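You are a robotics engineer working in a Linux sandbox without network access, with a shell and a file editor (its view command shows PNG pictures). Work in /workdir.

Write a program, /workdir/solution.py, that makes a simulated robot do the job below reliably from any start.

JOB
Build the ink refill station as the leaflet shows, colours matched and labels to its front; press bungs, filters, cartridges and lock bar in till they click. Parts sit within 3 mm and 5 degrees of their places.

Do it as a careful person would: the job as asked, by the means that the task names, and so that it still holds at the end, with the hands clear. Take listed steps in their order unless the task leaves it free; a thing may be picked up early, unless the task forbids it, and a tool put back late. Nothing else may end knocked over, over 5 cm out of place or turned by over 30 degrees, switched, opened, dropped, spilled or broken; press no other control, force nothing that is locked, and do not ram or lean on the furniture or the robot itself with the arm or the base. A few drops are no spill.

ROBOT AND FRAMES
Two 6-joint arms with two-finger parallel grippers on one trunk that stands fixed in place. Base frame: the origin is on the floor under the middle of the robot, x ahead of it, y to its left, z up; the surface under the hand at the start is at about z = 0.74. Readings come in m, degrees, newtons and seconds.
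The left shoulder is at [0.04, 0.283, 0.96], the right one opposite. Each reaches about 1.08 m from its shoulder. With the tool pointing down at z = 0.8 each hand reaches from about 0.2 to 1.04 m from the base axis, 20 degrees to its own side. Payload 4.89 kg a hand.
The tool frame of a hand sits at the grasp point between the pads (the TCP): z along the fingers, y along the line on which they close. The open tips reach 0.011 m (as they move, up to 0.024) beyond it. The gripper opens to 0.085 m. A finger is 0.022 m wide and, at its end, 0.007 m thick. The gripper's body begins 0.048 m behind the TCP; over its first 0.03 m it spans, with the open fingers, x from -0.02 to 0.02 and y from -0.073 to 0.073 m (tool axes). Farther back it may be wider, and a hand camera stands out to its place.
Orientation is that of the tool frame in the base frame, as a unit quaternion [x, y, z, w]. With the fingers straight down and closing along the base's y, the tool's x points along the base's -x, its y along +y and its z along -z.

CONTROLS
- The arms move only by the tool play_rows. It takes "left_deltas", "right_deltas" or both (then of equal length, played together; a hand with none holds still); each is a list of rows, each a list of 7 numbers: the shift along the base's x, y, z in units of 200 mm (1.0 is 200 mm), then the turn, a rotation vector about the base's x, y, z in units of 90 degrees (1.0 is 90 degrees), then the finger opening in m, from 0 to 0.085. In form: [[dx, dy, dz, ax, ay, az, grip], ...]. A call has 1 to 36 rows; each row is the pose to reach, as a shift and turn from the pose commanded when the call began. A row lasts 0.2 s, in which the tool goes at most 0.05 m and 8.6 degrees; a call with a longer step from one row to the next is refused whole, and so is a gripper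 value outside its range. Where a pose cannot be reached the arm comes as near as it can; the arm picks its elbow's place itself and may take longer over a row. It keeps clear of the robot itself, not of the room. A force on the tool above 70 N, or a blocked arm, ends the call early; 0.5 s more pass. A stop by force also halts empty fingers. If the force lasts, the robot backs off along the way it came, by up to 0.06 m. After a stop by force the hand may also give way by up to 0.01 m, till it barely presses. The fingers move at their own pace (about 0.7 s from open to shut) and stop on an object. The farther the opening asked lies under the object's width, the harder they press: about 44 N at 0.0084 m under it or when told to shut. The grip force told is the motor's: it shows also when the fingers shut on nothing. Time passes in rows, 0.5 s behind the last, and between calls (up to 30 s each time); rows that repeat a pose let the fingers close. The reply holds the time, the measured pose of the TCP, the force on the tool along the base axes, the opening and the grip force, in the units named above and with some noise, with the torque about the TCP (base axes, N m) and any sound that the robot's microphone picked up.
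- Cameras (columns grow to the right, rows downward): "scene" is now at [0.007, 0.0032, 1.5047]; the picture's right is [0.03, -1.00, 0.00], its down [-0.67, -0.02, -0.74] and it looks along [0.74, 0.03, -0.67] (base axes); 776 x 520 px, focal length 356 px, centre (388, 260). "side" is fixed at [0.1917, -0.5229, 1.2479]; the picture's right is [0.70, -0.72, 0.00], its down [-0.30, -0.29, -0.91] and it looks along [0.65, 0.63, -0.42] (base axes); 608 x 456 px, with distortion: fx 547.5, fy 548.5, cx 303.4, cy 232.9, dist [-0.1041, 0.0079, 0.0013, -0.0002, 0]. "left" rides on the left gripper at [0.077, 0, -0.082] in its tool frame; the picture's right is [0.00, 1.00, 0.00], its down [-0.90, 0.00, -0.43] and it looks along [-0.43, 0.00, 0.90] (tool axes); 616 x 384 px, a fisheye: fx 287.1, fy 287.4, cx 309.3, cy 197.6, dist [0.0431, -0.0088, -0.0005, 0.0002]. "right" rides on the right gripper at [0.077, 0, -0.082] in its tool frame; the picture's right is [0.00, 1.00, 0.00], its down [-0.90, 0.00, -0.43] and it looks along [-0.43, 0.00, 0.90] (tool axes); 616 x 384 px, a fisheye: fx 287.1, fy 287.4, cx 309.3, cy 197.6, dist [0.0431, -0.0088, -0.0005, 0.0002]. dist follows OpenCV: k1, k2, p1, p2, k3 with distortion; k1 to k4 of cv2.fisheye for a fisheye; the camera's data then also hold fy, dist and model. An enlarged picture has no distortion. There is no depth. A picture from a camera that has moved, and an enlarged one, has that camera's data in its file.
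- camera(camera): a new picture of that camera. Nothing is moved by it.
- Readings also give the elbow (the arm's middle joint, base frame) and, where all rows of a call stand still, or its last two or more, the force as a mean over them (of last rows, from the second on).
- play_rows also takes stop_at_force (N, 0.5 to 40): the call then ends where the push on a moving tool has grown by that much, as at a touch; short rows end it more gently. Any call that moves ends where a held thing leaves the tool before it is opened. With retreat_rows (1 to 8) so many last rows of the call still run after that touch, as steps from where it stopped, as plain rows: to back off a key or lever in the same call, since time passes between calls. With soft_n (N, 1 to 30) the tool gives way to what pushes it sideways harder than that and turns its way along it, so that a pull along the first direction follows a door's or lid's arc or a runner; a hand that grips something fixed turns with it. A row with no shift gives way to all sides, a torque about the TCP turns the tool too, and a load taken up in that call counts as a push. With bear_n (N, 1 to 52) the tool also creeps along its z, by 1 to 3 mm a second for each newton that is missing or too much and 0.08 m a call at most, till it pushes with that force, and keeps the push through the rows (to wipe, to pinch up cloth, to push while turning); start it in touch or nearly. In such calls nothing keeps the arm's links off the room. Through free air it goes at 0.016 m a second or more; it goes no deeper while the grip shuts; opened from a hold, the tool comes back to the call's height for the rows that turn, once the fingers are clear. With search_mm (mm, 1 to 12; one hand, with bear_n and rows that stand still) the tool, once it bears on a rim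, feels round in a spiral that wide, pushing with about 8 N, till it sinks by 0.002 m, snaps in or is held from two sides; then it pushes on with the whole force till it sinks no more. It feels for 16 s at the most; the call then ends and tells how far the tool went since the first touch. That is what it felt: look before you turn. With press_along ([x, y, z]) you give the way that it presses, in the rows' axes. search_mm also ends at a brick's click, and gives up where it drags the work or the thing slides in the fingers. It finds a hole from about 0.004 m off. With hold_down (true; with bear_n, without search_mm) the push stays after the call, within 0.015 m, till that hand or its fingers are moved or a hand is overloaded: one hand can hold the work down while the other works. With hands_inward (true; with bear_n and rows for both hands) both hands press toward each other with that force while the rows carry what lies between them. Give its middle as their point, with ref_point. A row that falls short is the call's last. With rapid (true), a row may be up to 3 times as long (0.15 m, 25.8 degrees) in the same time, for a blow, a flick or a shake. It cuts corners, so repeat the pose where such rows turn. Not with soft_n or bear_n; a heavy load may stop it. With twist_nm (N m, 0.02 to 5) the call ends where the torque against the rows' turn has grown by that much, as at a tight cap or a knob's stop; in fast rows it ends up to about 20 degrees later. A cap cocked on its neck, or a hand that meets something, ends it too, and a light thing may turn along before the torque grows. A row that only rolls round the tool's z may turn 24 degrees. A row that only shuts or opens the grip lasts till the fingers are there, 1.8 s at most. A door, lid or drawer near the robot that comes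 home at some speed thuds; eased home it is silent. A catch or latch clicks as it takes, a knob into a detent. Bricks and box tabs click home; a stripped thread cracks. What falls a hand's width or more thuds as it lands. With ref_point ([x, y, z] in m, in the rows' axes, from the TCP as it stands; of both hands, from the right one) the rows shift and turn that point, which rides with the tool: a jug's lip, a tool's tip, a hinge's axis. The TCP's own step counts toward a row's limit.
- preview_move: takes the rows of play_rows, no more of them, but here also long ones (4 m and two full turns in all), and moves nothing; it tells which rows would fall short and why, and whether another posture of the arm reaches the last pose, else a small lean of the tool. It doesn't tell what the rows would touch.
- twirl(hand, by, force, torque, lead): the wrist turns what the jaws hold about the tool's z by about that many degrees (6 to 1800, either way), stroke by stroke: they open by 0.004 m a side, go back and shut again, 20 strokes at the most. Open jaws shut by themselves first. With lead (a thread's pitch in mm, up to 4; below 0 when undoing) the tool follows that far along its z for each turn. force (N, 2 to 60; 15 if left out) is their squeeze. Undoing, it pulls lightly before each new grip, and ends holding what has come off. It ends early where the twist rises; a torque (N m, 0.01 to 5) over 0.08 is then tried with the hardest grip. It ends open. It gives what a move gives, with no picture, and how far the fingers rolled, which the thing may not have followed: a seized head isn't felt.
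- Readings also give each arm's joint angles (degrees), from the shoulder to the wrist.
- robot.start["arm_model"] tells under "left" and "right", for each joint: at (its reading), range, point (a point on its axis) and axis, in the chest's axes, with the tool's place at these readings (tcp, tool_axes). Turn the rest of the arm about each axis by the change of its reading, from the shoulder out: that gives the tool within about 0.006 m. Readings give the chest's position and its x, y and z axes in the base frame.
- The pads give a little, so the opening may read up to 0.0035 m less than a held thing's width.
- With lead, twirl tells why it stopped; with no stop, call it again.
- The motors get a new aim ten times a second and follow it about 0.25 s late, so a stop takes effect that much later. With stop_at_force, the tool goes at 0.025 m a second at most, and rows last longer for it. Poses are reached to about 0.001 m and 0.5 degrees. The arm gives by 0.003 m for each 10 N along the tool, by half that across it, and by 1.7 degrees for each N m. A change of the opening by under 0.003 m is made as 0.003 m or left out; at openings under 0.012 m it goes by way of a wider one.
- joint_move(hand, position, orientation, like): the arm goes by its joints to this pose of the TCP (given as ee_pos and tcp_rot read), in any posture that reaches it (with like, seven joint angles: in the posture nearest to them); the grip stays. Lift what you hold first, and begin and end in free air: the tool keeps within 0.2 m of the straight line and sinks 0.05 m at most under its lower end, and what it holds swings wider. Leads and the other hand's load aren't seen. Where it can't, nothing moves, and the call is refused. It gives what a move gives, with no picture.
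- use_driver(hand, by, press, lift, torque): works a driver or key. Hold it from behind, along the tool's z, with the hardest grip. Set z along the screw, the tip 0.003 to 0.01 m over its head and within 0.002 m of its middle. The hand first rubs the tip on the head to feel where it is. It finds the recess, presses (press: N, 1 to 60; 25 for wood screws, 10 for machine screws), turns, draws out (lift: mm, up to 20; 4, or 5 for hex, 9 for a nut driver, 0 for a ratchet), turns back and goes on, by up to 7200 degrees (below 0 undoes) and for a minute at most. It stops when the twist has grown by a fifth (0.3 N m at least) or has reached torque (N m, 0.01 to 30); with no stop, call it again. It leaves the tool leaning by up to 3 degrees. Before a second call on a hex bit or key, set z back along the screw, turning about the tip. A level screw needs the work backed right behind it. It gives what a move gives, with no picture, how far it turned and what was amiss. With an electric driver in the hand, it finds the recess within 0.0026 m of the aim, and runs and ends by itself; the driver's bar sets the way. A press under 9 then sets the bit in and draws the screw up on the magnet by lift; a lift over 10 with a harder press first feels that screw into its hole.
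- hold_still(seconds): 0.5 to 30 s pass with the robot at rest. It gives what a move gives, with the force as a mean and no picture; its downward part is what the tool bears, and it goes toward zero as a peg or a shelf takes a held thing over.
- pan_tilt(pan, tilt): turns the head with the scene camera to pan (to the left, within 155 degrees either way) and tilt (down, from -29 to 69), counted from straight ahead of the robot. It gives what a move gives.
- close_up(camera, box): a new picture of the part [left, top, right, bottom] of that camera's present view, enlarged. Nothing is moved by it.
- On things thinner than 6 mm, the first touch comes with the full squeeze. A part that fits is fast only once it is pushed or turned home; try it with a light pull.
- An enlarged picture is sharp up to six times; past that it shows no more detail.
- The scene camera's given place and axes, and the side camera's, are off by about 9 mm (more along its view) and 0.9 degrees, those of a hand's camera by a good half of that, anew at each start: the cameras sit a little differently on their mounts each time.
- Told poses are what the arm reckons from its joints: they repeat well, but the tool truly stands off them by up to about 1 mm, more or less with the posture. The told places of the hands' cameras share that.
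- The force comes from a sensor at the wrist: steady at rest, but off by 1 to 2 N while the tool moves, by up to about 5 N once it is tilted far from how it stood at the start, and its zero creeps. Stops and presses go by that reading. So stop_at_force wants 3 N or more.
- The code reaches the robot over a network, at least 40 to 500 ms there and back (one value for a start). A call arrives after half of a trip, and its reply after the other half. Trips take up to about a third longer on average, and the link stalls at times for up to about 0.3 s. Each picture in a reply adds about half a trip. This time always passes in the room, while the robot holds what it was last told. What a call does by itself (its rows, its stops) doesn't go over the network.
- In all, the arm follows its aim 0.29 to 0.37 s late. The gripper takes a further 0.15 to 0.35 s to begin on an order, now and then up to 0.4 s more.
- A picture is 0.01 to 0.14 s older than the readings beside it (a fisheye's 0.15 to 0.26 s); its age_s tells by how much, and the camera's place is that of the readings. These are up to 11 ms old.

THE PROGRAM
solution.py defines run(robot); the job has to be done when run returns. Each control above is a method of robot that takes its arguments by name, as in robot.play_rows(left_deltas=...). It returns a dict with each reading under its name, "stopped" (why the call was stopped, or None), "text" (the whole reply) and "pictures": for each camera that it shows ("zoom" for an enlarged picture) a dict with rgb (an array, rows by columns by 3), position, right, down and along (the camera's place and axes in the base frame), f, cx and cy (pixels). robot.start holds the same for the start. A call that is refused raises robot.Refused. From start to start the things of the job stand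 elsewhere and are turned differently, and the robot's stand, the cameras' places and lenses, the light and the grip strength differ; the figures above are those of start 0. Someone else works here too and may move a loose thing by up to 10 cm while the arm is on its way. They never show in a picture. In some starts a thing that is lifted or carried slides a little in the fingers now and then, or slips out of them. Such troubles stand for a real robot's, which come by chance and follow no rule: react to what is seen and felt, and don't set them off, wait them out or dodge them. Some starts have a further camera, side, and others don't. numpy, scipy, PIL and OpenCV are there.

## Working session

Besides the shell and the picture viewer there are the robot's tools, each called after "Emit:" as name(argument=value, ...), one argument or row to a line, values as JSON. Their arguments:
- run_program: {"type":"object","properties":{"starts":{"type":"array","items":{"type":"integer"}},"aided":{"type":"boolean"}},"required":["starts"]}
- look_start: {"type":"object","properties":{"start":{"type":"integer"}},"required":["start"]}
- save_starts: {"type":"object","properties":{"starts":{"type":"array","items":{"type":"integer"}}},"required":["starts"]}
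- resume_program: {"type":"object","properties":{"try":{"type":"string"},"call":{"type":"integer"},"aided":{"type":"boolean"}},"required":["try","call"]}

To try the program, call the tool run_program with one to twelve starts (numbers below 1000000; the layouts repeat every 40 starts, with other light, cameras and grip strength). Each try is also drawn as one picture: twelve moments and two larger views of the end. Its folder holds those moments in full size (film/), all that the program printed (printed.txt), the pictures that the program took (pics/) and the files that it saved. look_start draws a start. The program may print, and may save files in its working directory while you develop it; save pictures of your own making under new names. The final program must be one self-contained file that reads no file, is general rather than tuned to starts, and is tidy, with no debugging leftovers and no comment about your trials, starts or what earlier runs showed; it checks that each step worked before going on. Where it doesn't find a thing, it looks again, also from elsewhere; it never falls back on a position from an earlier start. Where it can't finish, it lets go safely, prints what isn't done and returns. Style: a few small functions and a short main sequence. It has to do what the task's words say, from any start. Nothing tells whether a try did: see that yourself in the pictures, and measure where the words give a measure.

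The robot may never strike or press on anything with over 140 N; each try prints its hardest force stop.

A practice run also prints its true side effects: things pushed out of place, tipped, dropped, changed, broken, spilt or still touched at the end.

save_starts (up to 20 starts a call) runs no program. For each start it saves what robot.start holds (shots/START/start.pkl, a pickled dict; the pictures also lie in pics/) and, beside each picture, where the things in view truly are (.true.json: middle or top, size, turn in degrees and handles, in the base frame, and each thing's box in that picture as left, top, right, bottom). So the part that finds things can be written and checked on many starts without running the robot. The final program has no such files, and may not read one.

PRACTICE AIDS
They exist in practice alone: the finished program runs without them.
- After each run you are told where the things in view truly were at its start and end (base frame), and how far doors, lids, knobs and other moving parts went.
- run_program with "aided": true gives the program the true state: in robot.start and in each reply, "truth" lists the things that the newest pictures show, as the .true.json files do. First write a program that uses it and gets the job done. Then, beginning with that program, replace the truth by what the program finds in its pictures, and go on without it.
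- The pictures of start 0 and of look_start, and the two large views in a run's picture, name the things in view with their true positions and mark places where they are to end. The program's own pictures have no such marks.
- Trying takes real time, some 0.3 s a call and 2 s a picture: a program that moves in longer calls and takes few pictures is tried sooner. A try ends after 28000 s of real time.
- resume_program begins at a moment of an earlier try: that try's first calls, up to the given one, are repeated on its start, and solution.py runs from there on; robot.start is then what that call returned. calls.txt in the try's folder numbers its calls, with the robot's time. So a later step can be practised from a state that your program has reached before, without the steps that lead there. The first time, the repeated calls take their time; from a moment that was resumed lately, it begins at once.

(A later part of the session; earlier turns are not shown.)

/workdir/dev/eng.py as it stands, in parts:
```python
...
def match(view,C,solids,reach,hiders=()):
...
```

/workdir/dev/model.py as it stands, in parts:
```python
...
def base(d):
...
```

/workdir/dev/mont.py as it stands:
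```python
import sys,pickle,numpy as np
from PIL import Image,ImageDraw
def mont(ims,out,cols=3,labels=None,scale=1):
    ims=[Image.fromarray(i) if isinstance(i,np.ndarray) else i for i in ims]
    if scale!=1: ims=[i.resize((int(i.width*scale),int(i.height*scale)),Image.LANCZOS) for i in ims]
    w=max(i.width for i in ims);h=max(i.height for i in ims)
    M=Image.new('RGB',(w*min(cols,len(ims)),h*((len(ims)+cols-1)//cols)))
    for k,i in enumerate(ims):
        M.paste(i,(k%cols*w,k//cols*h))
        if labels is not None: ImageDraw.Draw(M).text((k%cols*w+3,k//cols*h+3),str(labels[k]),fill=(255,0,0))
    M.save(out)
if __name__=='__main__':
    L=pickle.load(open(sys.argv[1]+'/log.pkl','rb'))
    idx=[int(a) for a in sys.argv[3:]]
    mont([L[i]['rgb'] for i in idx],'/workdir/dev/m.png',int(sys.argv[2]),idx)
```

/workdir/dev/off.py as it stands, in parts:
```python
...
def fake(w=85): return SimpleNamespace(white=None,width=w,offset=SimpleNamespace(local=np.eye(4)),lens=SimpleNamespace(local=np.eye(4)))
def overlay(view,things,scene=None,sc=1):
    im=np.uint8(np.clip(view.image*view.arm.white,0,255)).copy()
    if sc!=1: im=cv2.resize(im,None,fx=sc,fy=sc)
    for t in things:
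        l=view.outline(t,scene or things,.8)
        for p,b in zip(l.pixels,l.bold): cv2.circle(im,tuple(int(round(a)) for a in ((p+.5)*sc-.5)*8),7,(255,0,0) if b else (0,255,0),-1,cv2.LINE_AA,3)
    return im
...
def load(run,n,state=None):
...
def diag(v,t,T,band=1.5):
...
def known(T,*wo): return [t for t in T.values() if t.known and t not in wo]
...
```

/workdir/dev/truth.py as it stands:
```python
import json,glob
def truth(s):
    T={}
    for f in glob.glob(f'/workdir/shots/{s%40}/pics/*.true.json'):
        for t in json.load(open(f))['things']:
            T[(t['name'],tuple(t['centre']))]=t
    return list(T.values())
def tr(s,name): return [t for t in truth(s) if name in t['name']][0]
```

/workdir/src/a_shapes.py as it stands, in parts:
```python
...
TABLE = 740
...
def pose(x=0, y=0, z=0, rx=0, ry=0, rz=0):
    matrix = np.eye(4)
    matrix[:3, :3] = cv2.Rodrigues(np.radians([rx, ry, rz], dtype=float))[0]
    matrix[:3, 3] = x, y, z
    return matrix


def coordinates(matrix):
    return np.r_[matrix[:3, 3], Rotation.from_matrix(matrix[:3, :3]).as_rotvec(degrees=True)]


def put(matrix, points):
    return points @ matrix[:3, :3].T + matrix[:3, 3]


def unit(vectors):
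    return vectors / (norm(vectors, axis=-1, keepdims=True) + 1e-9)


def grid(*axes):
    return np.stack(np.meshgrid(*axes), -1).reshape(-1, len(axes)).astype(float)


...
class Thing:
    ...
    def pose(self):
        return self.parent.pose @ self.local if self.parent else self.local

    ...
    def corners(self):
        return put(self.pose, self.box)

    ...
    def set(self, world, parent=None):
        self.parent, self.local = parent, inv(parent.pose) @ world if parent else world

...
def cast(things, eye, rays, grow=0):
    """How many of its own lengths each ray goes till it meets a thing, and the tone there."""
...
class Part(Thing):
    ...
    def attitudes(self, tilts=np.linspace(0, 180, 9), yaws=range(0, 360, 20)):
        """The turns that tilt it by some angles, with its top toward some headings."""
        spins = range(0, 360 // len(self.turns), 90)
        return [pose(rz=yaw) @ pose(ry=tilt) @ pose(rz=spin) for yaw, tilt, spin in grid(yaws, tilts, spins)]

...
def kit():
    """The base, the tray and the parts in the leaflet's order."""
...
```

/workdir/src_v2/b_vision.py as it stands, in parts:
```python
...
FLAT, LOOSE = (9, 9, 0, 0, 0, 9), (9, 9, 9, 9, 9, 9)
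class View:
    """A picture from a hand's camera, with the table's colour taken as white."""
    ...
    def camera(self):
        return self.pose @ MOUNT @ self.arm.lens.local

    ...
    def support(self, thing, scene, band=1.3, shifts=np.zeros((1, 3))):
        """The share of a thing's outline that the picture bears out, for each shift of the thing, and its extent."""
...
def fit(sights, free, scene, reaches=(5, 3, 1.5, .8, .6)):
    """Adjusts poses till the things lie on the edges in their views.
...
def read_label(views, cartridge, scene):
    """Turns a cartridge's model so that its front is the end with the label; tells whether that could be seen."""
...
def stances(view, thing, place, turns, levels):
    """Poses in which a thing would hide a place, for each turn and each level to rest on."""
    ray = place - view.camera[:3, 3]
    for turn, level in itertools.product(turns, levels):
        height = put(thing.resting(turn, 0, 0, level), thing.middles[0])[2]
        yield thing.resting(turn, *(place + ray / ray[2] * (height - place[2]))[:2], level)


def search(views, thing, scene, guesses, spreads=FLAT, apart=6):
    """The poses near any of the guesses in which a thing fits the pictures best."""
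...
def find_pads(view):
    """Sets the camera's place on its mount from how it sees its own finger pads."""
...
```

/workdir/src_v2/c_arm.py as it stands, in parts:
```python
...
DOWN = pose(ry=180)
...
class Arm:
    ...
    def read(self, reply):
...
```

View /workdir/dev/m2.png

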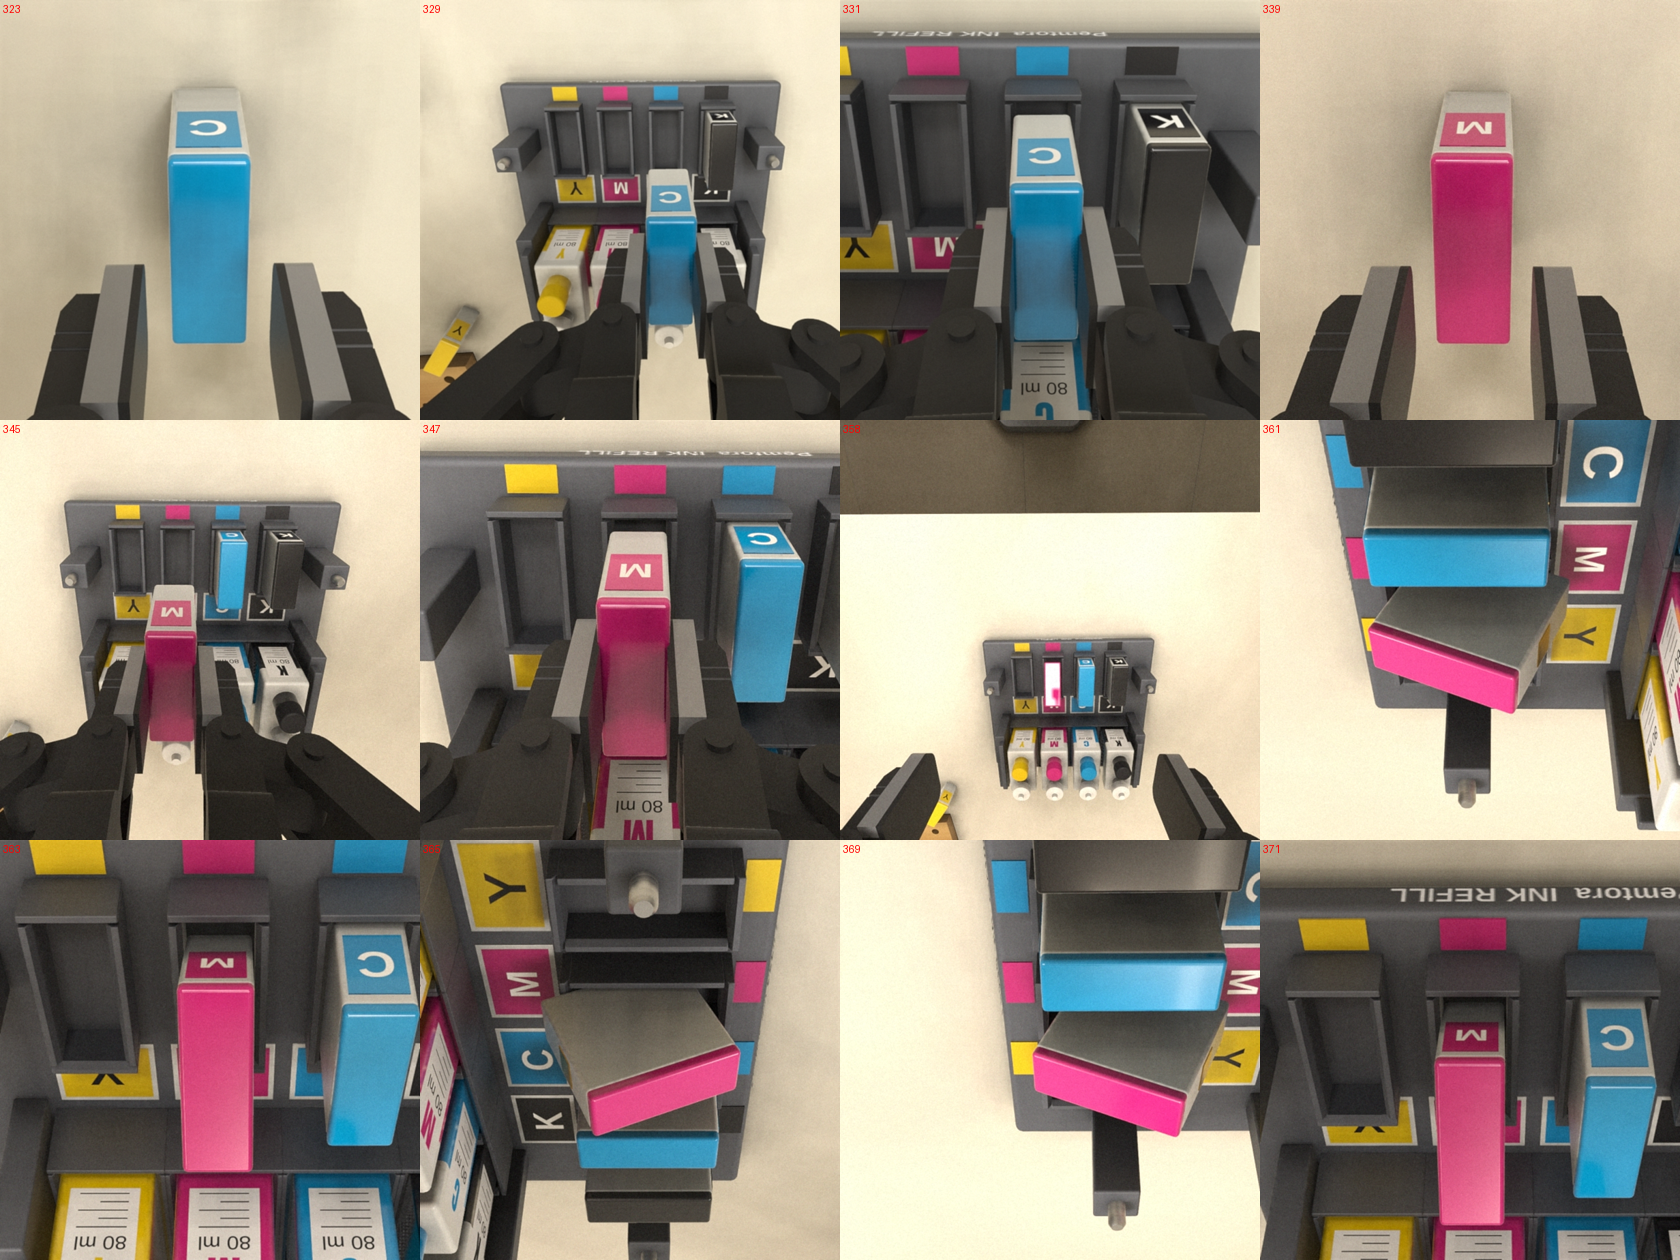

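```bash
cd /workdir && cp solution.py dev/final_019.py && cat dev/off.py; cat runs/019_start590029/pics/347_zoom.json; echo; cat runs/019_start590029/pics/331_zoom.json; echo; head -60 runs/019_start590029/calls.txt | awk '{printf "%s:%s ", $1,$4}'; echo; ls runs/019_start590029/pics | grep png | head -36 | tr '\n' ' '; echo; for r in 003 005 007 009 011 013 015; do f=$(ls -d runs/${r}_* 2>/dev/null| head -1); echo "== $f"; grep -n -i -E "in_hand|in the fingers|slid" $f/solution.py | head -5; done
cat > solution.py <<'E'
import numpy as np
def run(robot):
    def show(r): print({k:r[k] for k in r if k.startswith('right') and 'joint' not in k and 'elbow' not in k}, r.get('heard'), r.get('stopped'))
    print(robot.start['text'][:900])
    show(robot.hold_still(seconds=.5))
    robot.close_up(camera='right', box=[200,100,420,320])
E
```

```text
import os
os.environ['OMP_NUM_THREADS']=os.environ['OPENBLAS_NUM_THREADS']='1'
import sys,pickle,time,glob
sys.path.insert(0,'/workdir/dev')
from mont import mont
if os.path.exists('/workdir/dev/m.png'): os.system('rm -f /workdir/dev/m.png')
from truth import *
for f in sorted(glob.glob('/workdir/src/[a-z]_*.py')): exec(compile(open(f).read(),f,'exec'))
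np.set_printoptions(suppress=True,precision=2,linewidth=200)
def fake(w=85): return SimpleNamespace(white=None,width=w,offset=SimpleNamespace(local=np.eye(4)),lens=SimpleNamespace(local=np.eye(4)))
def overlay(view,things,scene=None,sc=1):
    im=np.uint8(np.clip(view.image*view.arm.white,0,255)).copy()
    if sc!=1: im=cv2.resize(im,None,fx=sc,fy=sc)
    for t in things:
        l=view.outline(t,scene or things,.8)
        for p,b in zip(l.pixels,l.bold): cv2.circle(im,tuple(int(round(a)) for a in ((p+.5)*sc-.5)*8),7,(255,0,0) if b else (0,255,0),-1,cv2.LINE_AA,3)
    return im
from PIL import Image
def records(run):
    out={}
    with open(f'/workdir/runs/{run}/views.pkl','rb') as f:
        try:
            while 1: r=pickle.load(f);out[r['n']]=r
        except EOFError: return out
_R={}
def ren(k): return k.replace('of the','for').replace(' tank','') if 'filter' in k else k
def load(run,n,state=None):
    if run not in _R: _R[run]=records(run)
    r=_R[run][n];st=_R[run][state] if state else r;a=fake(r['width']);a.white=r['white'];a.side=r['side']
    c=st if st['side']==r['side'] else r
    a.lens.local=c['lens'];a.offset.local=c['offset']
    v=View(a,dict(r['p'],rgb=np.array(Image.open(sorted(glob.glob(f'/workdir/runs/{run}/pics/*_zoom.png'),key=lambda f:int(f.split('/')[-1].split('_')[0]))[sorted(_R[run]).index(n)]).convert('RGB'))));a.pose=v.pose
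    K=kit();T={t.name:t for t in [K.base,K.tray,*K.parts]}
    for k,(l,p,kn) in st['things'].items(): k=ren(k);T[k].local,T[k].known,T[k].parent=l,kn,(T.get(p,a) if p else None)
    return v,T
def nxt(run,n):
    if run not in _R: _R[run]=records(run)
    return min([k for k in _R[run] if k>n],default=n)
def diag(v,t,T,band=1.5):
    others=[x for x in T.values() if x.known and x is not t]
    line=v.outline(t,others,band);im=np.uint8(np.clip(v.image*v.arm.white,0,255)).copy()
    step=line.normals*np.maximum(band*line.scale,2)[:,None];ch=0;ok=True
    for sg,tone in(-1,line.inner),(1,line.outer):
        c,r=np.clip(line.pixels+sg*step+.5,0,v.size-1).astype(int).T;ch=ch+sg*v.image[r,c];ok=ok&v.passes[r,c,tone]
    con=np.where(line.bold,(ch*line.probe).sum(1)/(line.jump+1e-9)/.35,norm(ch,axis=1)/.08)
    for p,o,c,u in zip(line.pixels,ok,con,line.inner!=line.outer):
        if u: cv2.circle(im,tuple(int(round(a)) for a in p*8),12,(0,0,255) if not o else (0,255,0) if c>.6 else (255,0,0),-1,cv2.LINE_AA,3)
    cv2.putText(im,'%.2f'%v.support(t,others,band)[0][0],(5,30),0,1,(255,0,0),2)
    return im
def show(ims,cols=3,labels=None,scale=1): mont(ims,'/workdir/dev/m.png',cols,labels,scale)
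def known(T,*wo): return [t for t in T.values() if t.known and t not in wo]
def raw(v): return np.uint8(np.clip(v.image*v.arm.white,0,255))
def cases(pat='011_*'):
    out=[]
    for d in sorted(glob.glob('/workdir/runs/'+pat)):
        r=d.split('/')[-1]
        for l in open(d+'/log.txt'):
            if l.startswith('CASE') and 'none' not in l:
                _,n,p,name=l.strip().split(' ',3);n=int(n);p=np.array(p.split(','),float);ns=[nxt(r,n)];ns+=[nxt(r,ns[0])];ns+=[nxt(r,ns[1])]
                t=min(_R[r][n]['truth'],key=lambda t:norm(np.array(t['centre'])*1000-p))
                out.append(SimpleNamespace(run=r,n=n,close=ns,p=p,name=ren(name),tilt=t.get('tilt'),yaw=t.get('yaw')))
    return out
def crop(v,im,p,h):
    c=v.project(p);r=h*v.focal/norm(v.camera[:3,3]-p)
    return cv2.resize(cv2.getRectSubPix(im,(int(2*r),int(2*r)),tuple(c)),(150,150),interpolation=cv2.INTER_AREA)
{"position": [0.5776, 0.0357, 0.9081], "right": [-0.0131, 0.9999, 0.0024], "down": [0.9031, 0.0108, 0.4293], "along": [0.4292, 0.0078, -0.9032], "f": 755.9, "cx": 339.2, "cy": 210.7, "age_s": 0.192}
{"position": [0.5769, 0.0697, 0.9079], "right": [-0.0204, 0.9998, 0.0004], "down": [0.9006, 0.0182, 0.4341], "along": [0.434, 0.0093, -0.9008], "f": 788.4, "cx": 282.3, "cy": 209.6, "age_s": 0.222}
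1:play_rows 2:play_rows 3:close_up 4:play_rows 5:close_up 6:play_rows 7:close_up 8:play_rows 9:close_up 10:play_rows 11:close_up 12:play_rows 13:close_up 14:play_rows 15:close_up 16:play_rows 17:close_up 18:play_rows 19:close_up 20:play_rows 21:close_up 22:play_rows 23:close_up 24:play_rows 25:close_up 26:play_rows 27:play_rows 28:close_up 29:play_rows 30:close_up 31:play_rows 32:close_up 33:play_rows 34:close_up 35:play_rows 36:close_up 37:play_rows 38:close_up 39:play_rows 40:close_up 41:play_rows 42:close_up 43:play_rows 44:close_up 45:play_rows 46:close_up 47:play_rows 48:close_up 49:play_rows 50:close_up 51:play_rows 52:close_up 53:play_rows 54:close_up 55:play_rows 56:close_up 57:play_rows 58:close_up 59:play_rows 60:play_rows 
000_left.png 000_right.png 000_scene.png 000_side.png 004_zoom.png 006_zoom.png 009_zoom.png 012_zoom.png 015_zoom.png 017_zoom.png 020_zoom.png 022_zoom.png 025_zoom.png 028_zoom.png 031_zoom.png 034_zoom.png 038_zoom.png 041_zoom.png 044_zoom.png 046_zoom.png 049_zoom.png 051_zoom.png 054_zoom.png 056_zoom.png 059_zoom.png 062_zoom.png 064_zoom.png 067_zoom.png 069_zoom.png 072_zoom.png 075_zoom.png 077_zoom.png 091_zoom.png 102_zoom.png 112_zoom.png 114_zoom.png 
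== runs/003_start0
== runs/005_start33
== runs/007_start1
== runs/009_start22
785:        """Slides the base to where both hands reach all its seats, after clearing its way."""
== runs/011_start121
786:        """Slides the base to where both hands reach all its seats, after clearing its way."""
== runs/013_start115
1015:    def slide_base(self, base):
1016:        """Grips the base by its middle divider and slides it to the workplace."""
1041:        self.persist(base, self.slide_base, lambda: norm(coordinates(inv(WORKPLACE) @ base.pose)) < 20)
== runs/015_start144
1043:    def slide_base(self, base):
1044:        """Grips the base by its middle divider and slides it to the workplace."""
1069:        self.persist(base, self.slide_base, lambda: norm(coordinates(inv(WORKPLACE) @ base.pose)) < 20)
```

Emit:
resume_program(
  try="019_start590029",
  call=303,
)

```text
start 590029: the program ran to its end; ended at 751 s after 2 calls; force stops 0; side effects: rf cart magenta is still touched; picture: runs/020_start590029/film.png
truly, at the start (base frame, m): refill station base middle [0.916, 0.06, 0.779], turned -79.0 degrees; black ink tank middle [0.763, 0.331, 0.779], turned -84.0 degrees; cyan ink tank middle [0.755, 0.195, 0.779], turned -72.0 degrees; magenta ink tank middle [0.73, 0.267, 0.779], turned -86.0 degrees; yellow ink tank middle [0.859, 0.307, 0.779], turned -80.0 degrees; clear dust hood middle [0.978, 0.34, 0.772], turned -93.0 degrees; black rubber bung middle [0.903, -0.175, 0.758], turned -85.0 degrees; white air filter middle [0.936, -0.137, 0.76], turned -85.0 degrees; black refill cartridge middle [0.717, -0.238, 0.761], turned -54.0 degrees; cyan rubber bung middle [0.909, -0.247, 0.758], turned -85.0 degrees; white air filter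 middle [0.939, -0.173, 0.76], turned -85.0 degrees; cyan refill cartridge middle [0.716, -0.056, 0.761], turned -80.0 degrees; magenta rubber bung middle [0.9, -0.14, 0.758], turned -85.0 degrees; white air filter middle [0.942, -0.208, 0.76], turned -85.0 degrees; magenta refill cartridge middle [0.739, -0.006, 0.761], turned -66.0 degrees; yellow rubber bung middle [0.906, -0.211, 0.758], turned -85.0 degrees
truly, at the end (base frame, m): refill station base middle [0.698, 0.055, 0.779], turned -89.0 degrees; black ink tank middle [0.738, 0.107, 0.793], turned -90.0 degrees; cyan ink tank middle [0.738, 0.073, 0.793], turned -89.0 degrees; magenta ink tank middle [0.739, 0.039, 0.793], turned -89.0 degrees; yellow ink tank middle [0.739, 0.005, 0.793], turned -90.0 degrees; clear dust hood middle [0.978, 0.34, 0.772], turned -93.0 degrees; black rubber bung middle [0.726, 0.107, 0.834], turned -99.0 degrees; white air filter middle [0.753, 0.005, 0.837], turned -85.0 degrees; black refill cartridge middle [0.654, 0.106, 0.775], turned -89.0 degrees; cyan rubber bung middle [0.726, 0.073, 0.834], turned -90.0 degrees; white air filter middle [0.752, 0.107, 0.837], turned -71.0 degrees; cyan refill cartridge middle [0.654, 0.072, 0.775], turned -90.0 degrees; magenta rubber bung middle [0.727, 0.039, 0.834], turned -90.0 degrees; white air filter middle [0.752, 0.073, 0.837], turned -90.0 degrees; magenta refill cartridge middle [0.657, 0.037, 0.782], turned -90.0 degrees; yellow rubber bung middle [0.727, 0.004, 0.834], turned -91.0 degrees
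t: 749.3
left_ee_pos: [0.6584, 0.0373, 0.8106]
left_tcp_rot: [-0.003, 1.0, -0.001, 0.006]
left_force: [0.4, 0.5, 2.3]
left_ft_torque: [-0.08, 0.0, 0.0]
left_width: 0.016
left_grasp_force: 29.5
left_joint angles: [21.8, 40.8, 0.0, 85.2, 126.6, 90.2, 22.1]
left_elbow: [0.315, 0.31, 1.282]
right_ee_pos: [0.4801, -0.4294, 1.0001]
right_tcp_rot: [0.001, 1.0, -0.002, 0.0]
right_force: [0.0, -0.9, 0.2]
right_ft_torque: [0.12, 0.01, 0.0]
right_width: 0.022
right_grasp_force: 0.1
right_joint angles: [-19.7, -9.3, 0.0, 119.8, 110.6, 90.2, -19.7]
right_elbow: [-0.0019, -0.3901, 1.379]
left joints allow a turn about the tool's z of: [190.0, -150.0]
chest position: [-0.0, -0.0, 0.96]
chest axes: [[1.0, 0.0, 0.0], [0.0, 1.0, 0.0], [0.0, 0.0, 1.0]]
head pan, tilt: [4.7, 41.7]
stopped in row 19 (left hand): the force on the tool changed by as much as was asked; the commanded pose now lies on the row's l
{'right_ee_pos': [0.4802, -0.4293, 1.0001], 'right_tcp_rot': [0.001, 1.0, -0.002, 0.0], 'right_force': [-0.2, -0.6, 0.2], 'right_mean force': [-0.05, -0.82, 0.22], 'right_ft_torque': [0.09, -0.02, 0.01], 'right_width': 0.022, 'right_grasp_force': 0.1} None None
```

```bash
cd /workdir && cp dev/final_019.py solution.py && cat > dev/t13.py <<'E'
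exec(open('/workdir/dev/off.py').read())
import json
d='/workdir/runs/019_start590029/pics/'
a=fake(85.2)
def V(n,w):
    p=json.load(open(d+'%03d_zoom.json'%n));p['rgb']=np.array(Image.open(d+'%03d_zoom.png'%n).convert('RGB'));a.width=w
    return View(a,p)
K=kit();base=K.base
hand=V(4,85.2);find_pads(hand)
base.set(pose(916,60,740,rz=11));base.known=True
vs=[V(n,85.2) for n in (15,17,20)]
fit([(v,base) for v in vs]+[(hand,hand.pads)]*4,[(a.lens,(5,5,5,1,1,1)),(a.offset,(0,0,2,0,0,0)),(base,FLAT)],[base],(8,5,3,1.5,1,.8,.8))
print(coordinates(a.lens.local),a.offset.local[2,3],coordinates(base.pose),[v.support(base,[base])[0] for v in vs])
base.set(pose(698,55,740,rz=.8))
for p in K.parts[:14]: p.set(p.goal,p.holder);p.known=True
m=K.cartridges[2]
def scene(): return [base]+[p for p in K.parts if p.known]
def refit(view,thing,spreads=FLAT):
    before,results=thing.local,[]
    print('  before',coordinates(before),view.support(thing,scene()))
    for reaches in (1.2,.8,.6),(max(5,thing.radius/12),5,3,1.5,.8,.6):
        fit([(view,thing)],[(thing,spreads)],scene(),reaches)
        results.append((view.support(thing,scene())[0][0],thing.local));print('   ',coordinates(thing.local),results[-1][0])
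        ims.append(overlay(view,[thing,m],scene()))
        thing.local=before
    thing.local=max(results,key=lambda r:r[0])[1]
ims=[]
v1,v2=V(345,16),V(347,16)
print(coordinates(v2.pose@DOWN))
hold=inv(v2.pose)@pose(*v2.pose[:2,3],740+14+21,rz=coordinates(v2.pose@DOWN)[5])
m.known=True
m.set(v1.pose@hold);refit(v1,base)
m.set(v2.pose@hold);refit(v2,base,(1,1,0,0,0,1))
pickle.dump((a.lens.local,a.offset.local,a.white),open('/workdir/dev/cal590029.pkl','wb'))
show(ims,2)
E
python3 dev/t13.py
```

```text
[ 3.95  2.37 -1.76  0.51 -0.13 -0.25] 2.0746797706093987 [916.85  59.31 740.     0.     0.    11.38] [array([0.88]), array([0.9]), array([0.83])]
[654.41  36.9  827.9    0.14   0.06   0.75]
  before [698.   55.  740.    0.    0.    0.8] (array([0.84]), np.float64(465.75))
    [698.69  54.58 740.     0.     0.     0.59] 0.9026118725349624
    [698.69  54.58 740.     0.     0.     0.59] 0.9026118725349624
  before [698.69  54.58 740.     0.     0.     0.59] (array([0.91]), np.float64(119.0))
    [698.96  54.58 740.     0.     0.     0.64] 0.9356840340578748
    [698.96  54.58 740.     0.     0.     0.64] 0.9346801414879211
```

View /workdir/dev/m.png

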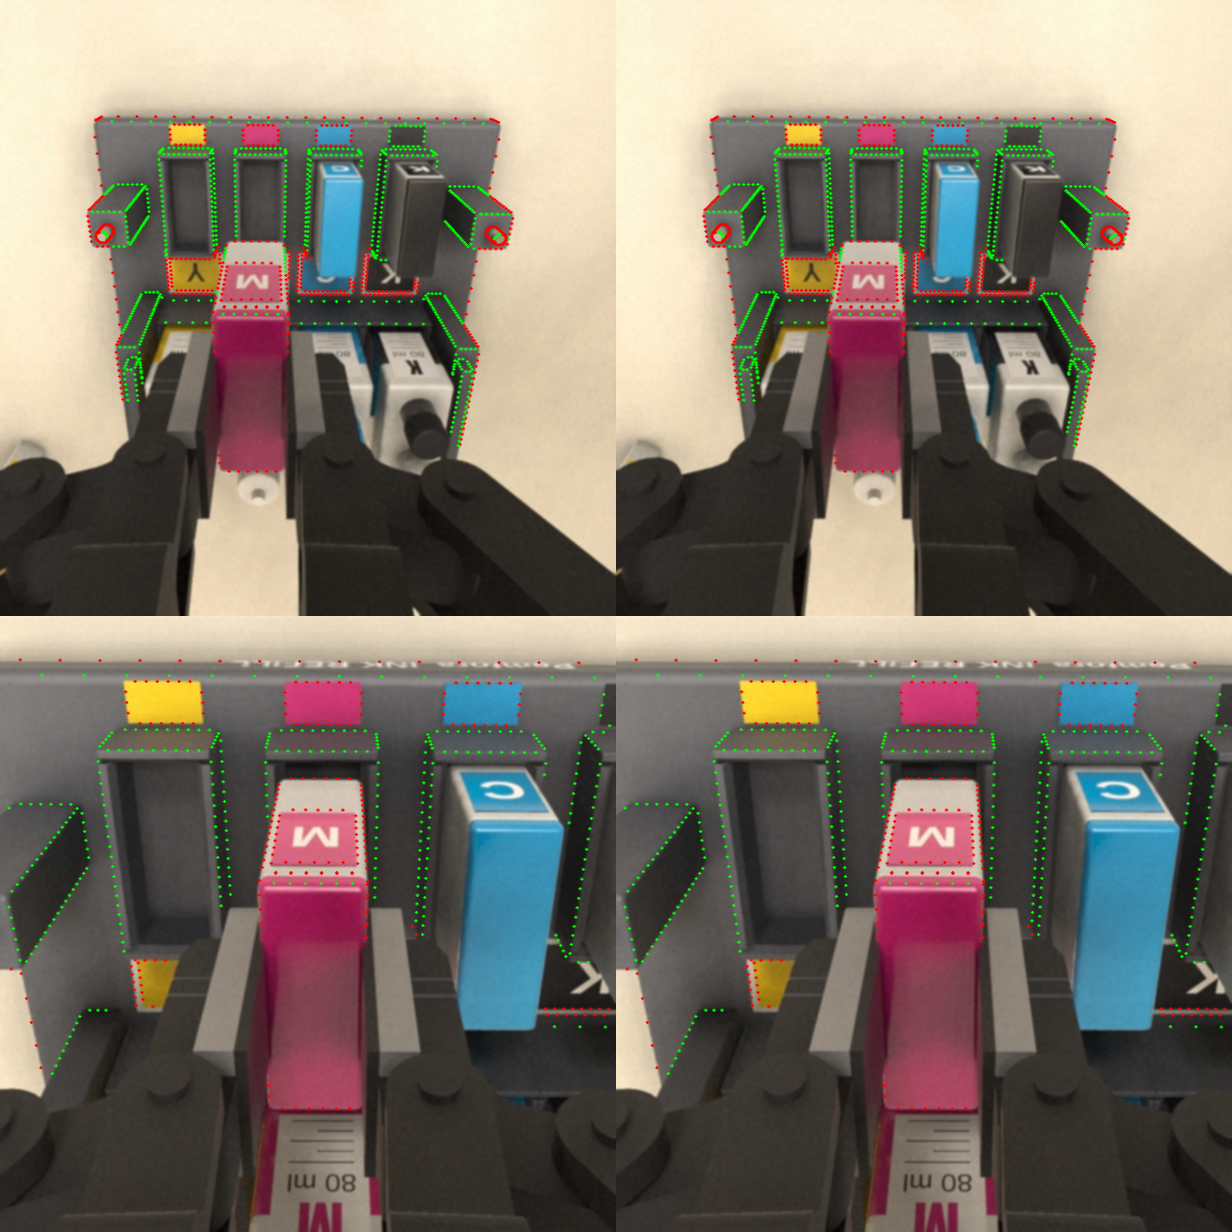

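```bash
cd /workdir && cat > solution.py <<'E'
import numpy as np
def run(robot):
    def show(r): print([r[k] for k in ('left_ee_pos','left_tcp_rot','left_force','left_ft_torque','left_width','left_grasp_force')], r.get('heard'), r.get('stopped'))
    print(robot.start['text'][750:])
    show(robot.start)
    robot.close_up(camera='left', box=[200,100,420,320])
    if robot.start['left_ee_pos'][2]>.82:
        for k in range(12):
            r=robot.play_rows(left_deltas=[[0,0,-1/200,0,0,0,0],[0,0,-2/200,0,0,0,0]],stop_at_force=25);show(r)
            if k%2: robot.close_up(camera='left', box=[200,100,420,320])
            if r['stopped']: break
E
```

```text
(no output)
```

Emit:
resume_program(
  try="019_start590029",
  call=303,
)

```text
start 590029: the program ran to its end; ended at 750 s after 1 calls; force stops 0; side effects: rf cart magenta is still touched; picture: runs/021_start590029/film.png
truly, at the start (base frame, m): refill station base middle [0.916, 0.06, 0.779], turned -79.0 degrees; black ink tank middle [0.763, 0.331, 0.779], turned -84.0 degrees; cyan ink tank middle [0.755, 0.195, 0.779], turned -72.0 degrees; magenta ink tank middle [0.73, 0.267, 0.779], turned -86.0 degrees; yellow ink tank middle [0.859, 0.307, 0.779], turned -80.0 degrees; clear dust hood middle [0.978, 0.34, 0.772], turned -93.0 degrees; black rubber bung middle [0.903, -0.175, 0.758], turned -85.0 degrees; white air filter middle [0.936, -0.137, 0.76], turned -85.0 degrees; black refill cartridge middle [0.717, -0.238, 0.761], turned -54.0 degrees; cyan rubber bung middle [0.909, -0.247, 0.758], turned -85.0 degrees; white air filter middle [0.939, -0.173, 0.76], turned -85.0 degrees; cyan refill cartridge middle [0.716, -0.056, 0.761], turned -80.0 degrees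; magenta rubber bung middle [0.9, -0.14, 0.758], turned -85.0 degrees; white air filter middle [0.942, -0.208, 0.76], turned -85.0 degrees; magenta refill cartridge middle [0.739, -0.006, 0.761], turned -66.0 degrees; yellow rubber bung middle [0.906, -0.211, 0.758], turned -85.0 degrees
truly, at the end (base frame, m): refill station base middle [0.698, 0.055, 0.779], turned -89.0 degrees; black ink tank middle [0.738, 0.107, 0.793], turned -90.0 degrees; cyan ink tank middle [0.738, 0.073, 0.793], turned -89.0 degrees; magenta ink tank middle [0.739, 0.039, 0.793], turned -89.0 degrees; yellow ink tank middle [0.739, 0.005, 0.793], turned -90.0 degrees; clear dust hood middle [0.978, 0.34, 0.772], turned -93.0 degrees; black rubber bung middle [0.726, 0.106, 0.834], turned -99.0 degrees; white air filter middle [0.753, 0.005, 0.837], turned -85.0 degrees; black refill cartridge middle [0.654, 0.106, 0.775], turned -89.0 degrees; cyan rubber bung middle [0.726, 0.073, 0.834], turned -90.0 degrees; white air filter middle [0.752, 0.107, 0.837], turned -71.0 degrees; cyan refill cartridge middle [0.654, 0.072, 0.775], turned -90.0 degrees; magenta rubber bung middle [0.727, 0.039, 0.834], turned -90.0 degrees; white air filter middle [0.752, 0.073, 0.837], turned -90.0 degrees; magenta refill cartridge middle [0.654, 0.038, 0.775], turned -90.0 degrees; yellow rubber bung middle [0.727, 0.004, 0.834], turned -91.0 degrees
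1.0]]
head pan, tilt: [4.7, 41.7]
heard: snap
[[0.6542, 0.0375, 0.8051], [-0.004, 1.0, 0.0, 0.001], [-6.5, 4.0, 28.8], [0.12, 0.21, 0.02], 0.016, 29.5] snap None
```

Emit:
resume_program(
  try="019_start590029",
  call=301,
)

```text
start 590029: the program ran to its end; ended at 761 s after 19 calls; force stops 0; side effects: rf cart magenta is still touched; picture: runs/022_start590029/film.png
truly, at the start (base frame, m): refill station base middle [0.916, 0.06, 0.779], turned -79.0 degrees; black ink tank middle [0.763, 0.331, 0.779], turned -84.0 degrees; cyan ink tank middle [0.755, 0.195, 0.779], turned -72.0 degrees; magenta ink tank middle [0.73, 0.267, 0.779], turned -86.0 degrees; yellow ink tank middle [0.859, 0.307, 0.779], turned -80.0 degrees; clear dust hood middle [0.978, 0.34, 0.772], turned -93.0 degrees; black rubber bung middle [0.903, -0.175, 0.758], turned -85.0 degrees; white air filter middle [0.936, -0.137, 0.76], turned -85.0 degrees; black refill cartridge middle [0.717, -0.238, 0.761], turned -54.0 degrees; cyan rubber bung middle [0.909, -0.247, 0.758], turned -85.0 degrees; white air filter middle [0.939, -0.173, 0.76], turned -85.0 degrees; cyan refill cartridge middle [0.716, -0.056, 0.761], turned -80.0 degrees; magenta rubber bung middle [0.9, -0.14, 0.758], turned -85.0 degrees; white air filter middle [0.942, -0.208, 0.76], turned -85.0 degrees; magenta refill cartridge middle [0.739, -0.006, 0.761], turned -66.0 degrees; yellow rubber bung middle [0.906, -0.211, 0.758], turned -85.0 degrees
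truly, at the end (base frame, m): refill station base middle [0.698, 0.055, 0.779], turned -89.0 degrees; black ink tank middle [0.738, 0.107, 0.793], turned -90.0 degrees; cyan ink tank middle [0.738, 0.073, 0.793], turned -89.0 degrees; magenta ink tank middle [0.739, 0.039, 0.793], turned -89.0 degrees; yellow ink tank middle [0.739, 0.005, 0.793], turned -90.0 degrees; clear dust hood middle [0.978, 0.34, 0.772], turned -93.0 degrees; black rubber bung middle [0.726, 0.107, 0.834], turned -99.0 degrees; white air filter middle [0.753, 0.005, 0.837], turned -85.0 degrees; black refill cartridge middle [0.654, 0.106, 0.775], turned -89.0 degrees; cyan rubber bung middle [0.726, 0.073, 0.834], turned -90.0 degrees; white air filter middle [0.752, 0.107, 0.837], turned -71.0 degrees; cyan refill cartridge middle [0.654, 0.072, 0.775], turned -90.0 degrees; magenta rubber bung middle [0.727, 0.039, 0.834], turned -90.0 degrees; white air filter middle [0.752, 0.073, 0.837], turned -90.0 degrees; magenta refill cartridge middle [0.654, 0.038, 0.78], turned -89.0 degrees; yellow rubber bung middle [0.727, 0.004, 0.834], turned -91.0 degrees
pan, tilt: [4.7, 41.7]
[[0.654, 0.0374, 0.826], [-0.006, 1.0, 0.001, -0.001], [0.2, 0.4, 0.8], [-0.03, 0.01, 0.0], 0.016, 29.5] None None
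[[0.6542, 0.0373, 0.8244], [-0.006, 1.0, 0.001, -0.001], [0.0, 0.6, 0.8], [-0.06, -0.01, 0.01], 0.016, 29.9] None None
[[0.6541, 0.0372, 0.8223], [-0.006, 1.0, 0.001, -0.001], [0.0, 0.6, 1.5], [-0.07, -0.02, 0.0], 0.016, 29.4] None None
[[0.654, 0.0372, 0.8206], [-0.006, 1.0, 0.001, -0.001], [0.0, 0.6, 0.8], [-0.07, -0.02, 0.0], 0.016, 29.6] None None
[[0.6541, 0.0375, 0.8185], [-0.006, 1.0, 0.001, -0.001], [-0.1, 0.8, 0.8], [-0.1, -0.04, 0.01], 0.016, 29.4] None None
[[0.6543, 0.0376, 0.8166], [-0.006, 1.0, 0.002, 0.0], [1.0, 0.8, 1.8], [0.02, 0.05, 0.0], 0.016, 29.8] None None
[[0.6541, 0.0376, 0.8158], [-0.006, 1.0, 0.002, -0.001], [0.5, 0.9, 3.2], [-0.01, 0.04, -0.01], 0.016, 30.2] None None
[[0.6542, 0.0375, 0.8146], [-0.006, 1.0, 0.002, -0.001], [-0.5, 0.8, 5.6], [0.04, 0.04, 0.0], 0.016, 29.5] None None
[[0.6539, 0.0375, 0.8109], [-0.006, 1.0, 0.002, -0.002], [-0.2, 0.3, 1.7], [0.04, 0.07, -0.01], 0.016, 30.0] None None
[[0.654, 0.0377, 0.81], [-0.006, 1.0, 0.001, -0.001], [-0.1, 1.0, 3.6], [-0.05, 0.1, 0.0], 0.016, 29.9] None None
[[0.654, 0.0376, 0.8094], [-0.006, 1.0, 0.002, -0.001], [-0.6, 0.7, 6.6], [0.06, 0.13, 0.0], 0.016, 29.5] None None
[[0.654, 0.0376, 0.8089], [-0.006, 1.0, 0.002, -0.001], [-1.4, 1.4, 9.1], [0.0, 0.11, 0.01], 0.016, 29.6] None None
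[[0.6538, 0.0374, 0.8081], [-0.006, 1.0, 0.002, -0.001], [-2.0, 1.4, 12.5], [0.07, 0.16, 0.0], 0.016, 30.1] None None
```

```bash
cd /workdir && cp dev/final_019.py solution.py && grep -B4 -A7 "^PRESS" runs/*/log.txt | grep -E "push|PRESS" | cut -c1-170 | head -40; echo; grep -h "push .*cartridge 29" runs/01[345]*/log.txt | awk '{print $(NF-1),$NF}' | sort -n | awk '{a[NR]=$0} END{print NR, a[1], "|", a[int(NR/2)], "|", a[NR]}'
cat > dev/t14.py <<'E'
exec(open('/workdir/dev/off.py').read())
import json
d='/workdir/runs/019_start590029/pics/'
def V(a,n,w=85.2):
    p=json.load(open(d+'%03d_zoom.json'%n));p['rgb']=np.array(Image.open(d+'%03d_zoom.png'%n).convert('RGB'));a.width=w
    return View(a,p)
a=fake();a.lens.local,a.offset.local,a.white=pickle.load(open('/workdir/dev/cal590029.pkl','rb'))
K=kit();base=K.base;base.known=True
base.set(pose(698.8,54.6,740,rz=.6))
for p in K.parts[:14]: p.set(p.goal,p.holder);p.known=True
part=K.cartridges[2];T={t.name:t for t in [base,*K.parts]}
scene=known(T)
ims=[]
for ns in (361,363,365),(369,371,373),(377,379,381):
    views=[V(a,n) for n in ns];guess=part.goal;corners=put(guess,part.box)
    levels = np.arange(TABLE, corners[:, 2].min() + part.radius / 2, part.radius / 4.5)[-7:]
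    guesses = stances(V(a,358), part, put(guess, part.middles[0]), part.attitudes(), levels)
    for found in search(views, part, scene, guesses, LOOSE)[:1]:
        part.set(found);print(coordinates(found),part.centre)
        print(' label',read_label(views,part,scene),coordinates(part.pose),[v.support(part,scene)[0] for v in views],[(o.name,norm(o.centre-part.centre)) for o in scene if norm(o.centre-part.centre)<30])
        for v,end in itertools.product(views,(1,-1)):
            points = put(part.pose, grid([22.5 * end], range(-4, 5), [7, 10, 13, 28, 31, 34]));eye=v.camera[:3,3]
            print('   ',end,'facing %.2f'%(end * unit(eye - points.mean(0)) @ part.pose[:3, 0]),'seen %.2f'%(cast([v.pads, *scene], eye, points - eye)[0] > 1).mean())
        ims+=[diag(v,part,T) for v in views]
show(ims,3,scale=.7)
E
python3 dev/t14.py
```

```text
runs/012_start104/log.txt-  push filter for black 29 off [ 0.5 -0.4] short 0.4 False
runs/012_start104/log.txt:PRESS ['filter for black'] real 1512 cpu 202
runs/012_start104/log.txt-  push None 34 off [0.73 0.15] short 4.2 False

136 -5.0 True | -0.2 True | 4.4 True
[665.93  36.83 763.62   0.05 -23.58   0.56] [657.44  36.77 782.83]
 label False [665.93  36.83 763.62   0.05 -23.58   0.56] [array([0.84]), array([0.84]), array([0.71])] []
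    1 facing 0.21 seen 1.00
    -1 facing -0.40 seen 0.50
    1 facing -0.45 seen 1.00
    -1 facing 0.27 seen 0.50
    1 facing 0.16 seen 1.00
    -1 facing -0.35 seen 0.50
[665.69  37.21 763.8    0.28 -23.39   0.61] [657.26  37.06 783.03]
 label False [665.69  37.21 763.8    0.28 -23.39   0.61] [array([0.84]), array([0.79]), array([0.74])] []
    1 facing 0.11 seen 1.00
    -1 facing -0.31 seen 0.50
    1 facing -0.50 seen 1.00
    -1 facing 0.35 seen 0.50
    1 facing 0.06 seen 1.00
    -1 facing -0.26 seen 0.50
[665.91  36.97 763.65   0.09 -23.74   0.61] [657.36  36.89 782.83]
 label False [665.91  36.97 763.65   0.09 -23.74   0.61] [array([0.83]), array([0.85]), array([0.69])] []
    1 facing 0.20 seen 1.00
    -1 facing -0.39 seen 0.50
    1 facing -0.46 seen 1.00
    -1 facing 0.28 seen 0.50
    1 facing 0.14 seen 1.00
    -1 facing -0.34 seen 0.50
```

View /workdir/dev/m.png

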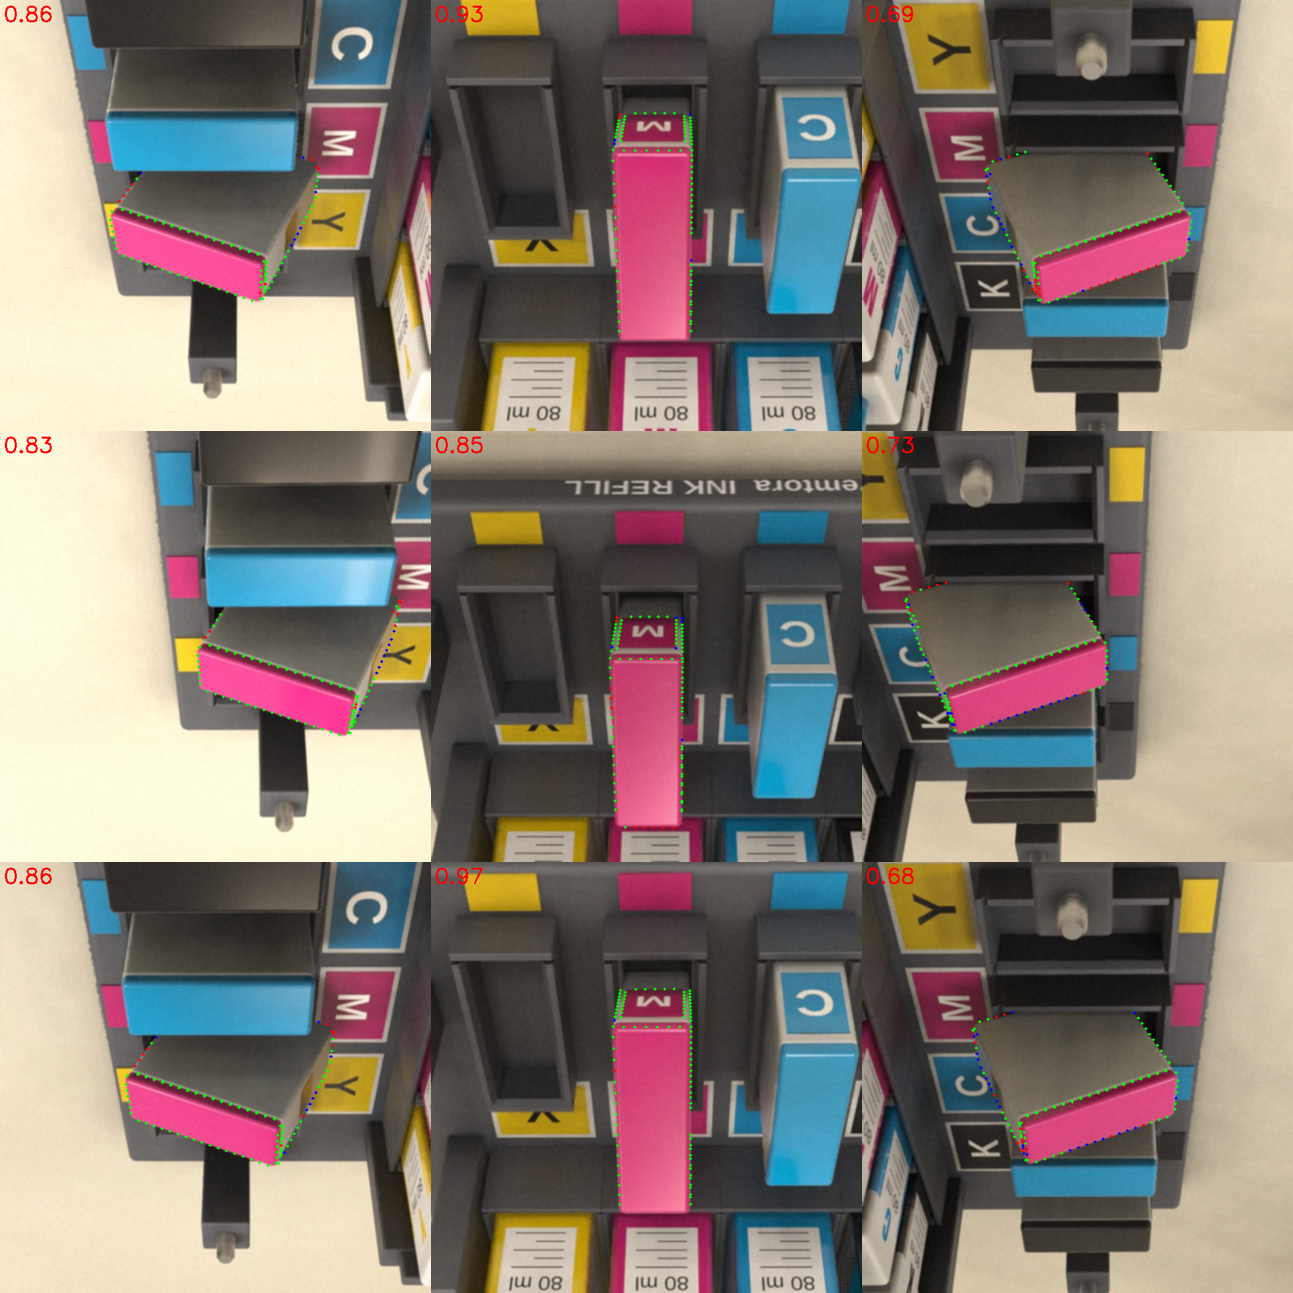

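```bash
cd /workdir && python3 - <<'E'
import glob,re,numpy as np
for kind in ('cartridge','bung','filter','lock bar'):
  R={'l':[],'r':[]}
  for f in glob.glob('runs/01[345]*/log.txt'):
    L=open(f).read().split('\n')
    for i,l in enumerate(L):
        if re.match(r'  push .*%s.* 29'%kind,l):
            F=[eval(re.search(r'F (\[.*?\])',L[i-k]).group(1)) for k in (2,1)]
            R[L[i-1].split()[2]].append(F[0]+F[1])
  for h in R:
    if R[h]: print(kind,h,len(R[h]),np.mean(R[h],0).round(1),np.std(R[h],0).round(1))
E
cat > solution.py <<'E'
import numpy as np
def run(robot):
    r=robot.start;p0=np.array([654.4,37.2,825.8])
    def go(p,n,**k):
        nonlocal r
        d=(p-np.array(r['left_ee_pos'])*1000)/200
        r=robot.play_rows(left_deltas=[[*(d*min(i+1,n)/n).tolist(),0,0,0,0] for i in range(n+1)],**k)
    for dx,dy in (0,0),(-.5,0),(-1,0),(-1.5,0),(-2,0),(-2.5,0),(.5,0),(1,0),(1.5,0),(2,0),(-.5,.7),(-.5,-.7),(-.5,1.4),(-.5,-1.4):
        go(p0+[dx,dy,-3],2);a=np.array(r['left_ee_pos'])*1000
        go(p0+[dx,dy,-13.5],8,stop_at_force=6)
        print(dx,dy,a,np.array(r['left_ee_pos'])*1000,r['left_force'],r['left_ft_torque'],bool(r['stopped']))
        go(p0+[dx,dy,-3],2)
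E
```

```text
cartridge l 35 [-6.7  3.1 28.7  0.2 -0.2  0.7] [1.  1.  1.3 1.1 1.2 1.2]
cartridge r 101 [-6.1 -3.7 26.7 -0.1  0.   2.6] [1.2 1.3 4.  1.3 1.1 1.3]
bung l 3 [-3.1  2.1 26.2  0.1  0.4  4.9] [3.2 1.2 1.2 2.4 1.2 1. ]
bung r 141 [-4.7 -2.4 25.5 -0.1  0.1  4.4] [1.9 1.1 1.2 1.2 0.9 1.1]
filter l 1 [-5.   0.4 25.3 -1.  -1.5  5.4] [0. 0. 0. 0. 0. 0.]
filter r 138 [-4.1 -2.1 24.5 -0.2 -0.1  4.8] [1.4 1.  1.2 1.1 0.8 1. ]
lock bar r 35 [-4.5 -3.9 25.8  0.4  0.1  3.2] [2.3 1.6 4.2 1.6 1.4 1.2]
```

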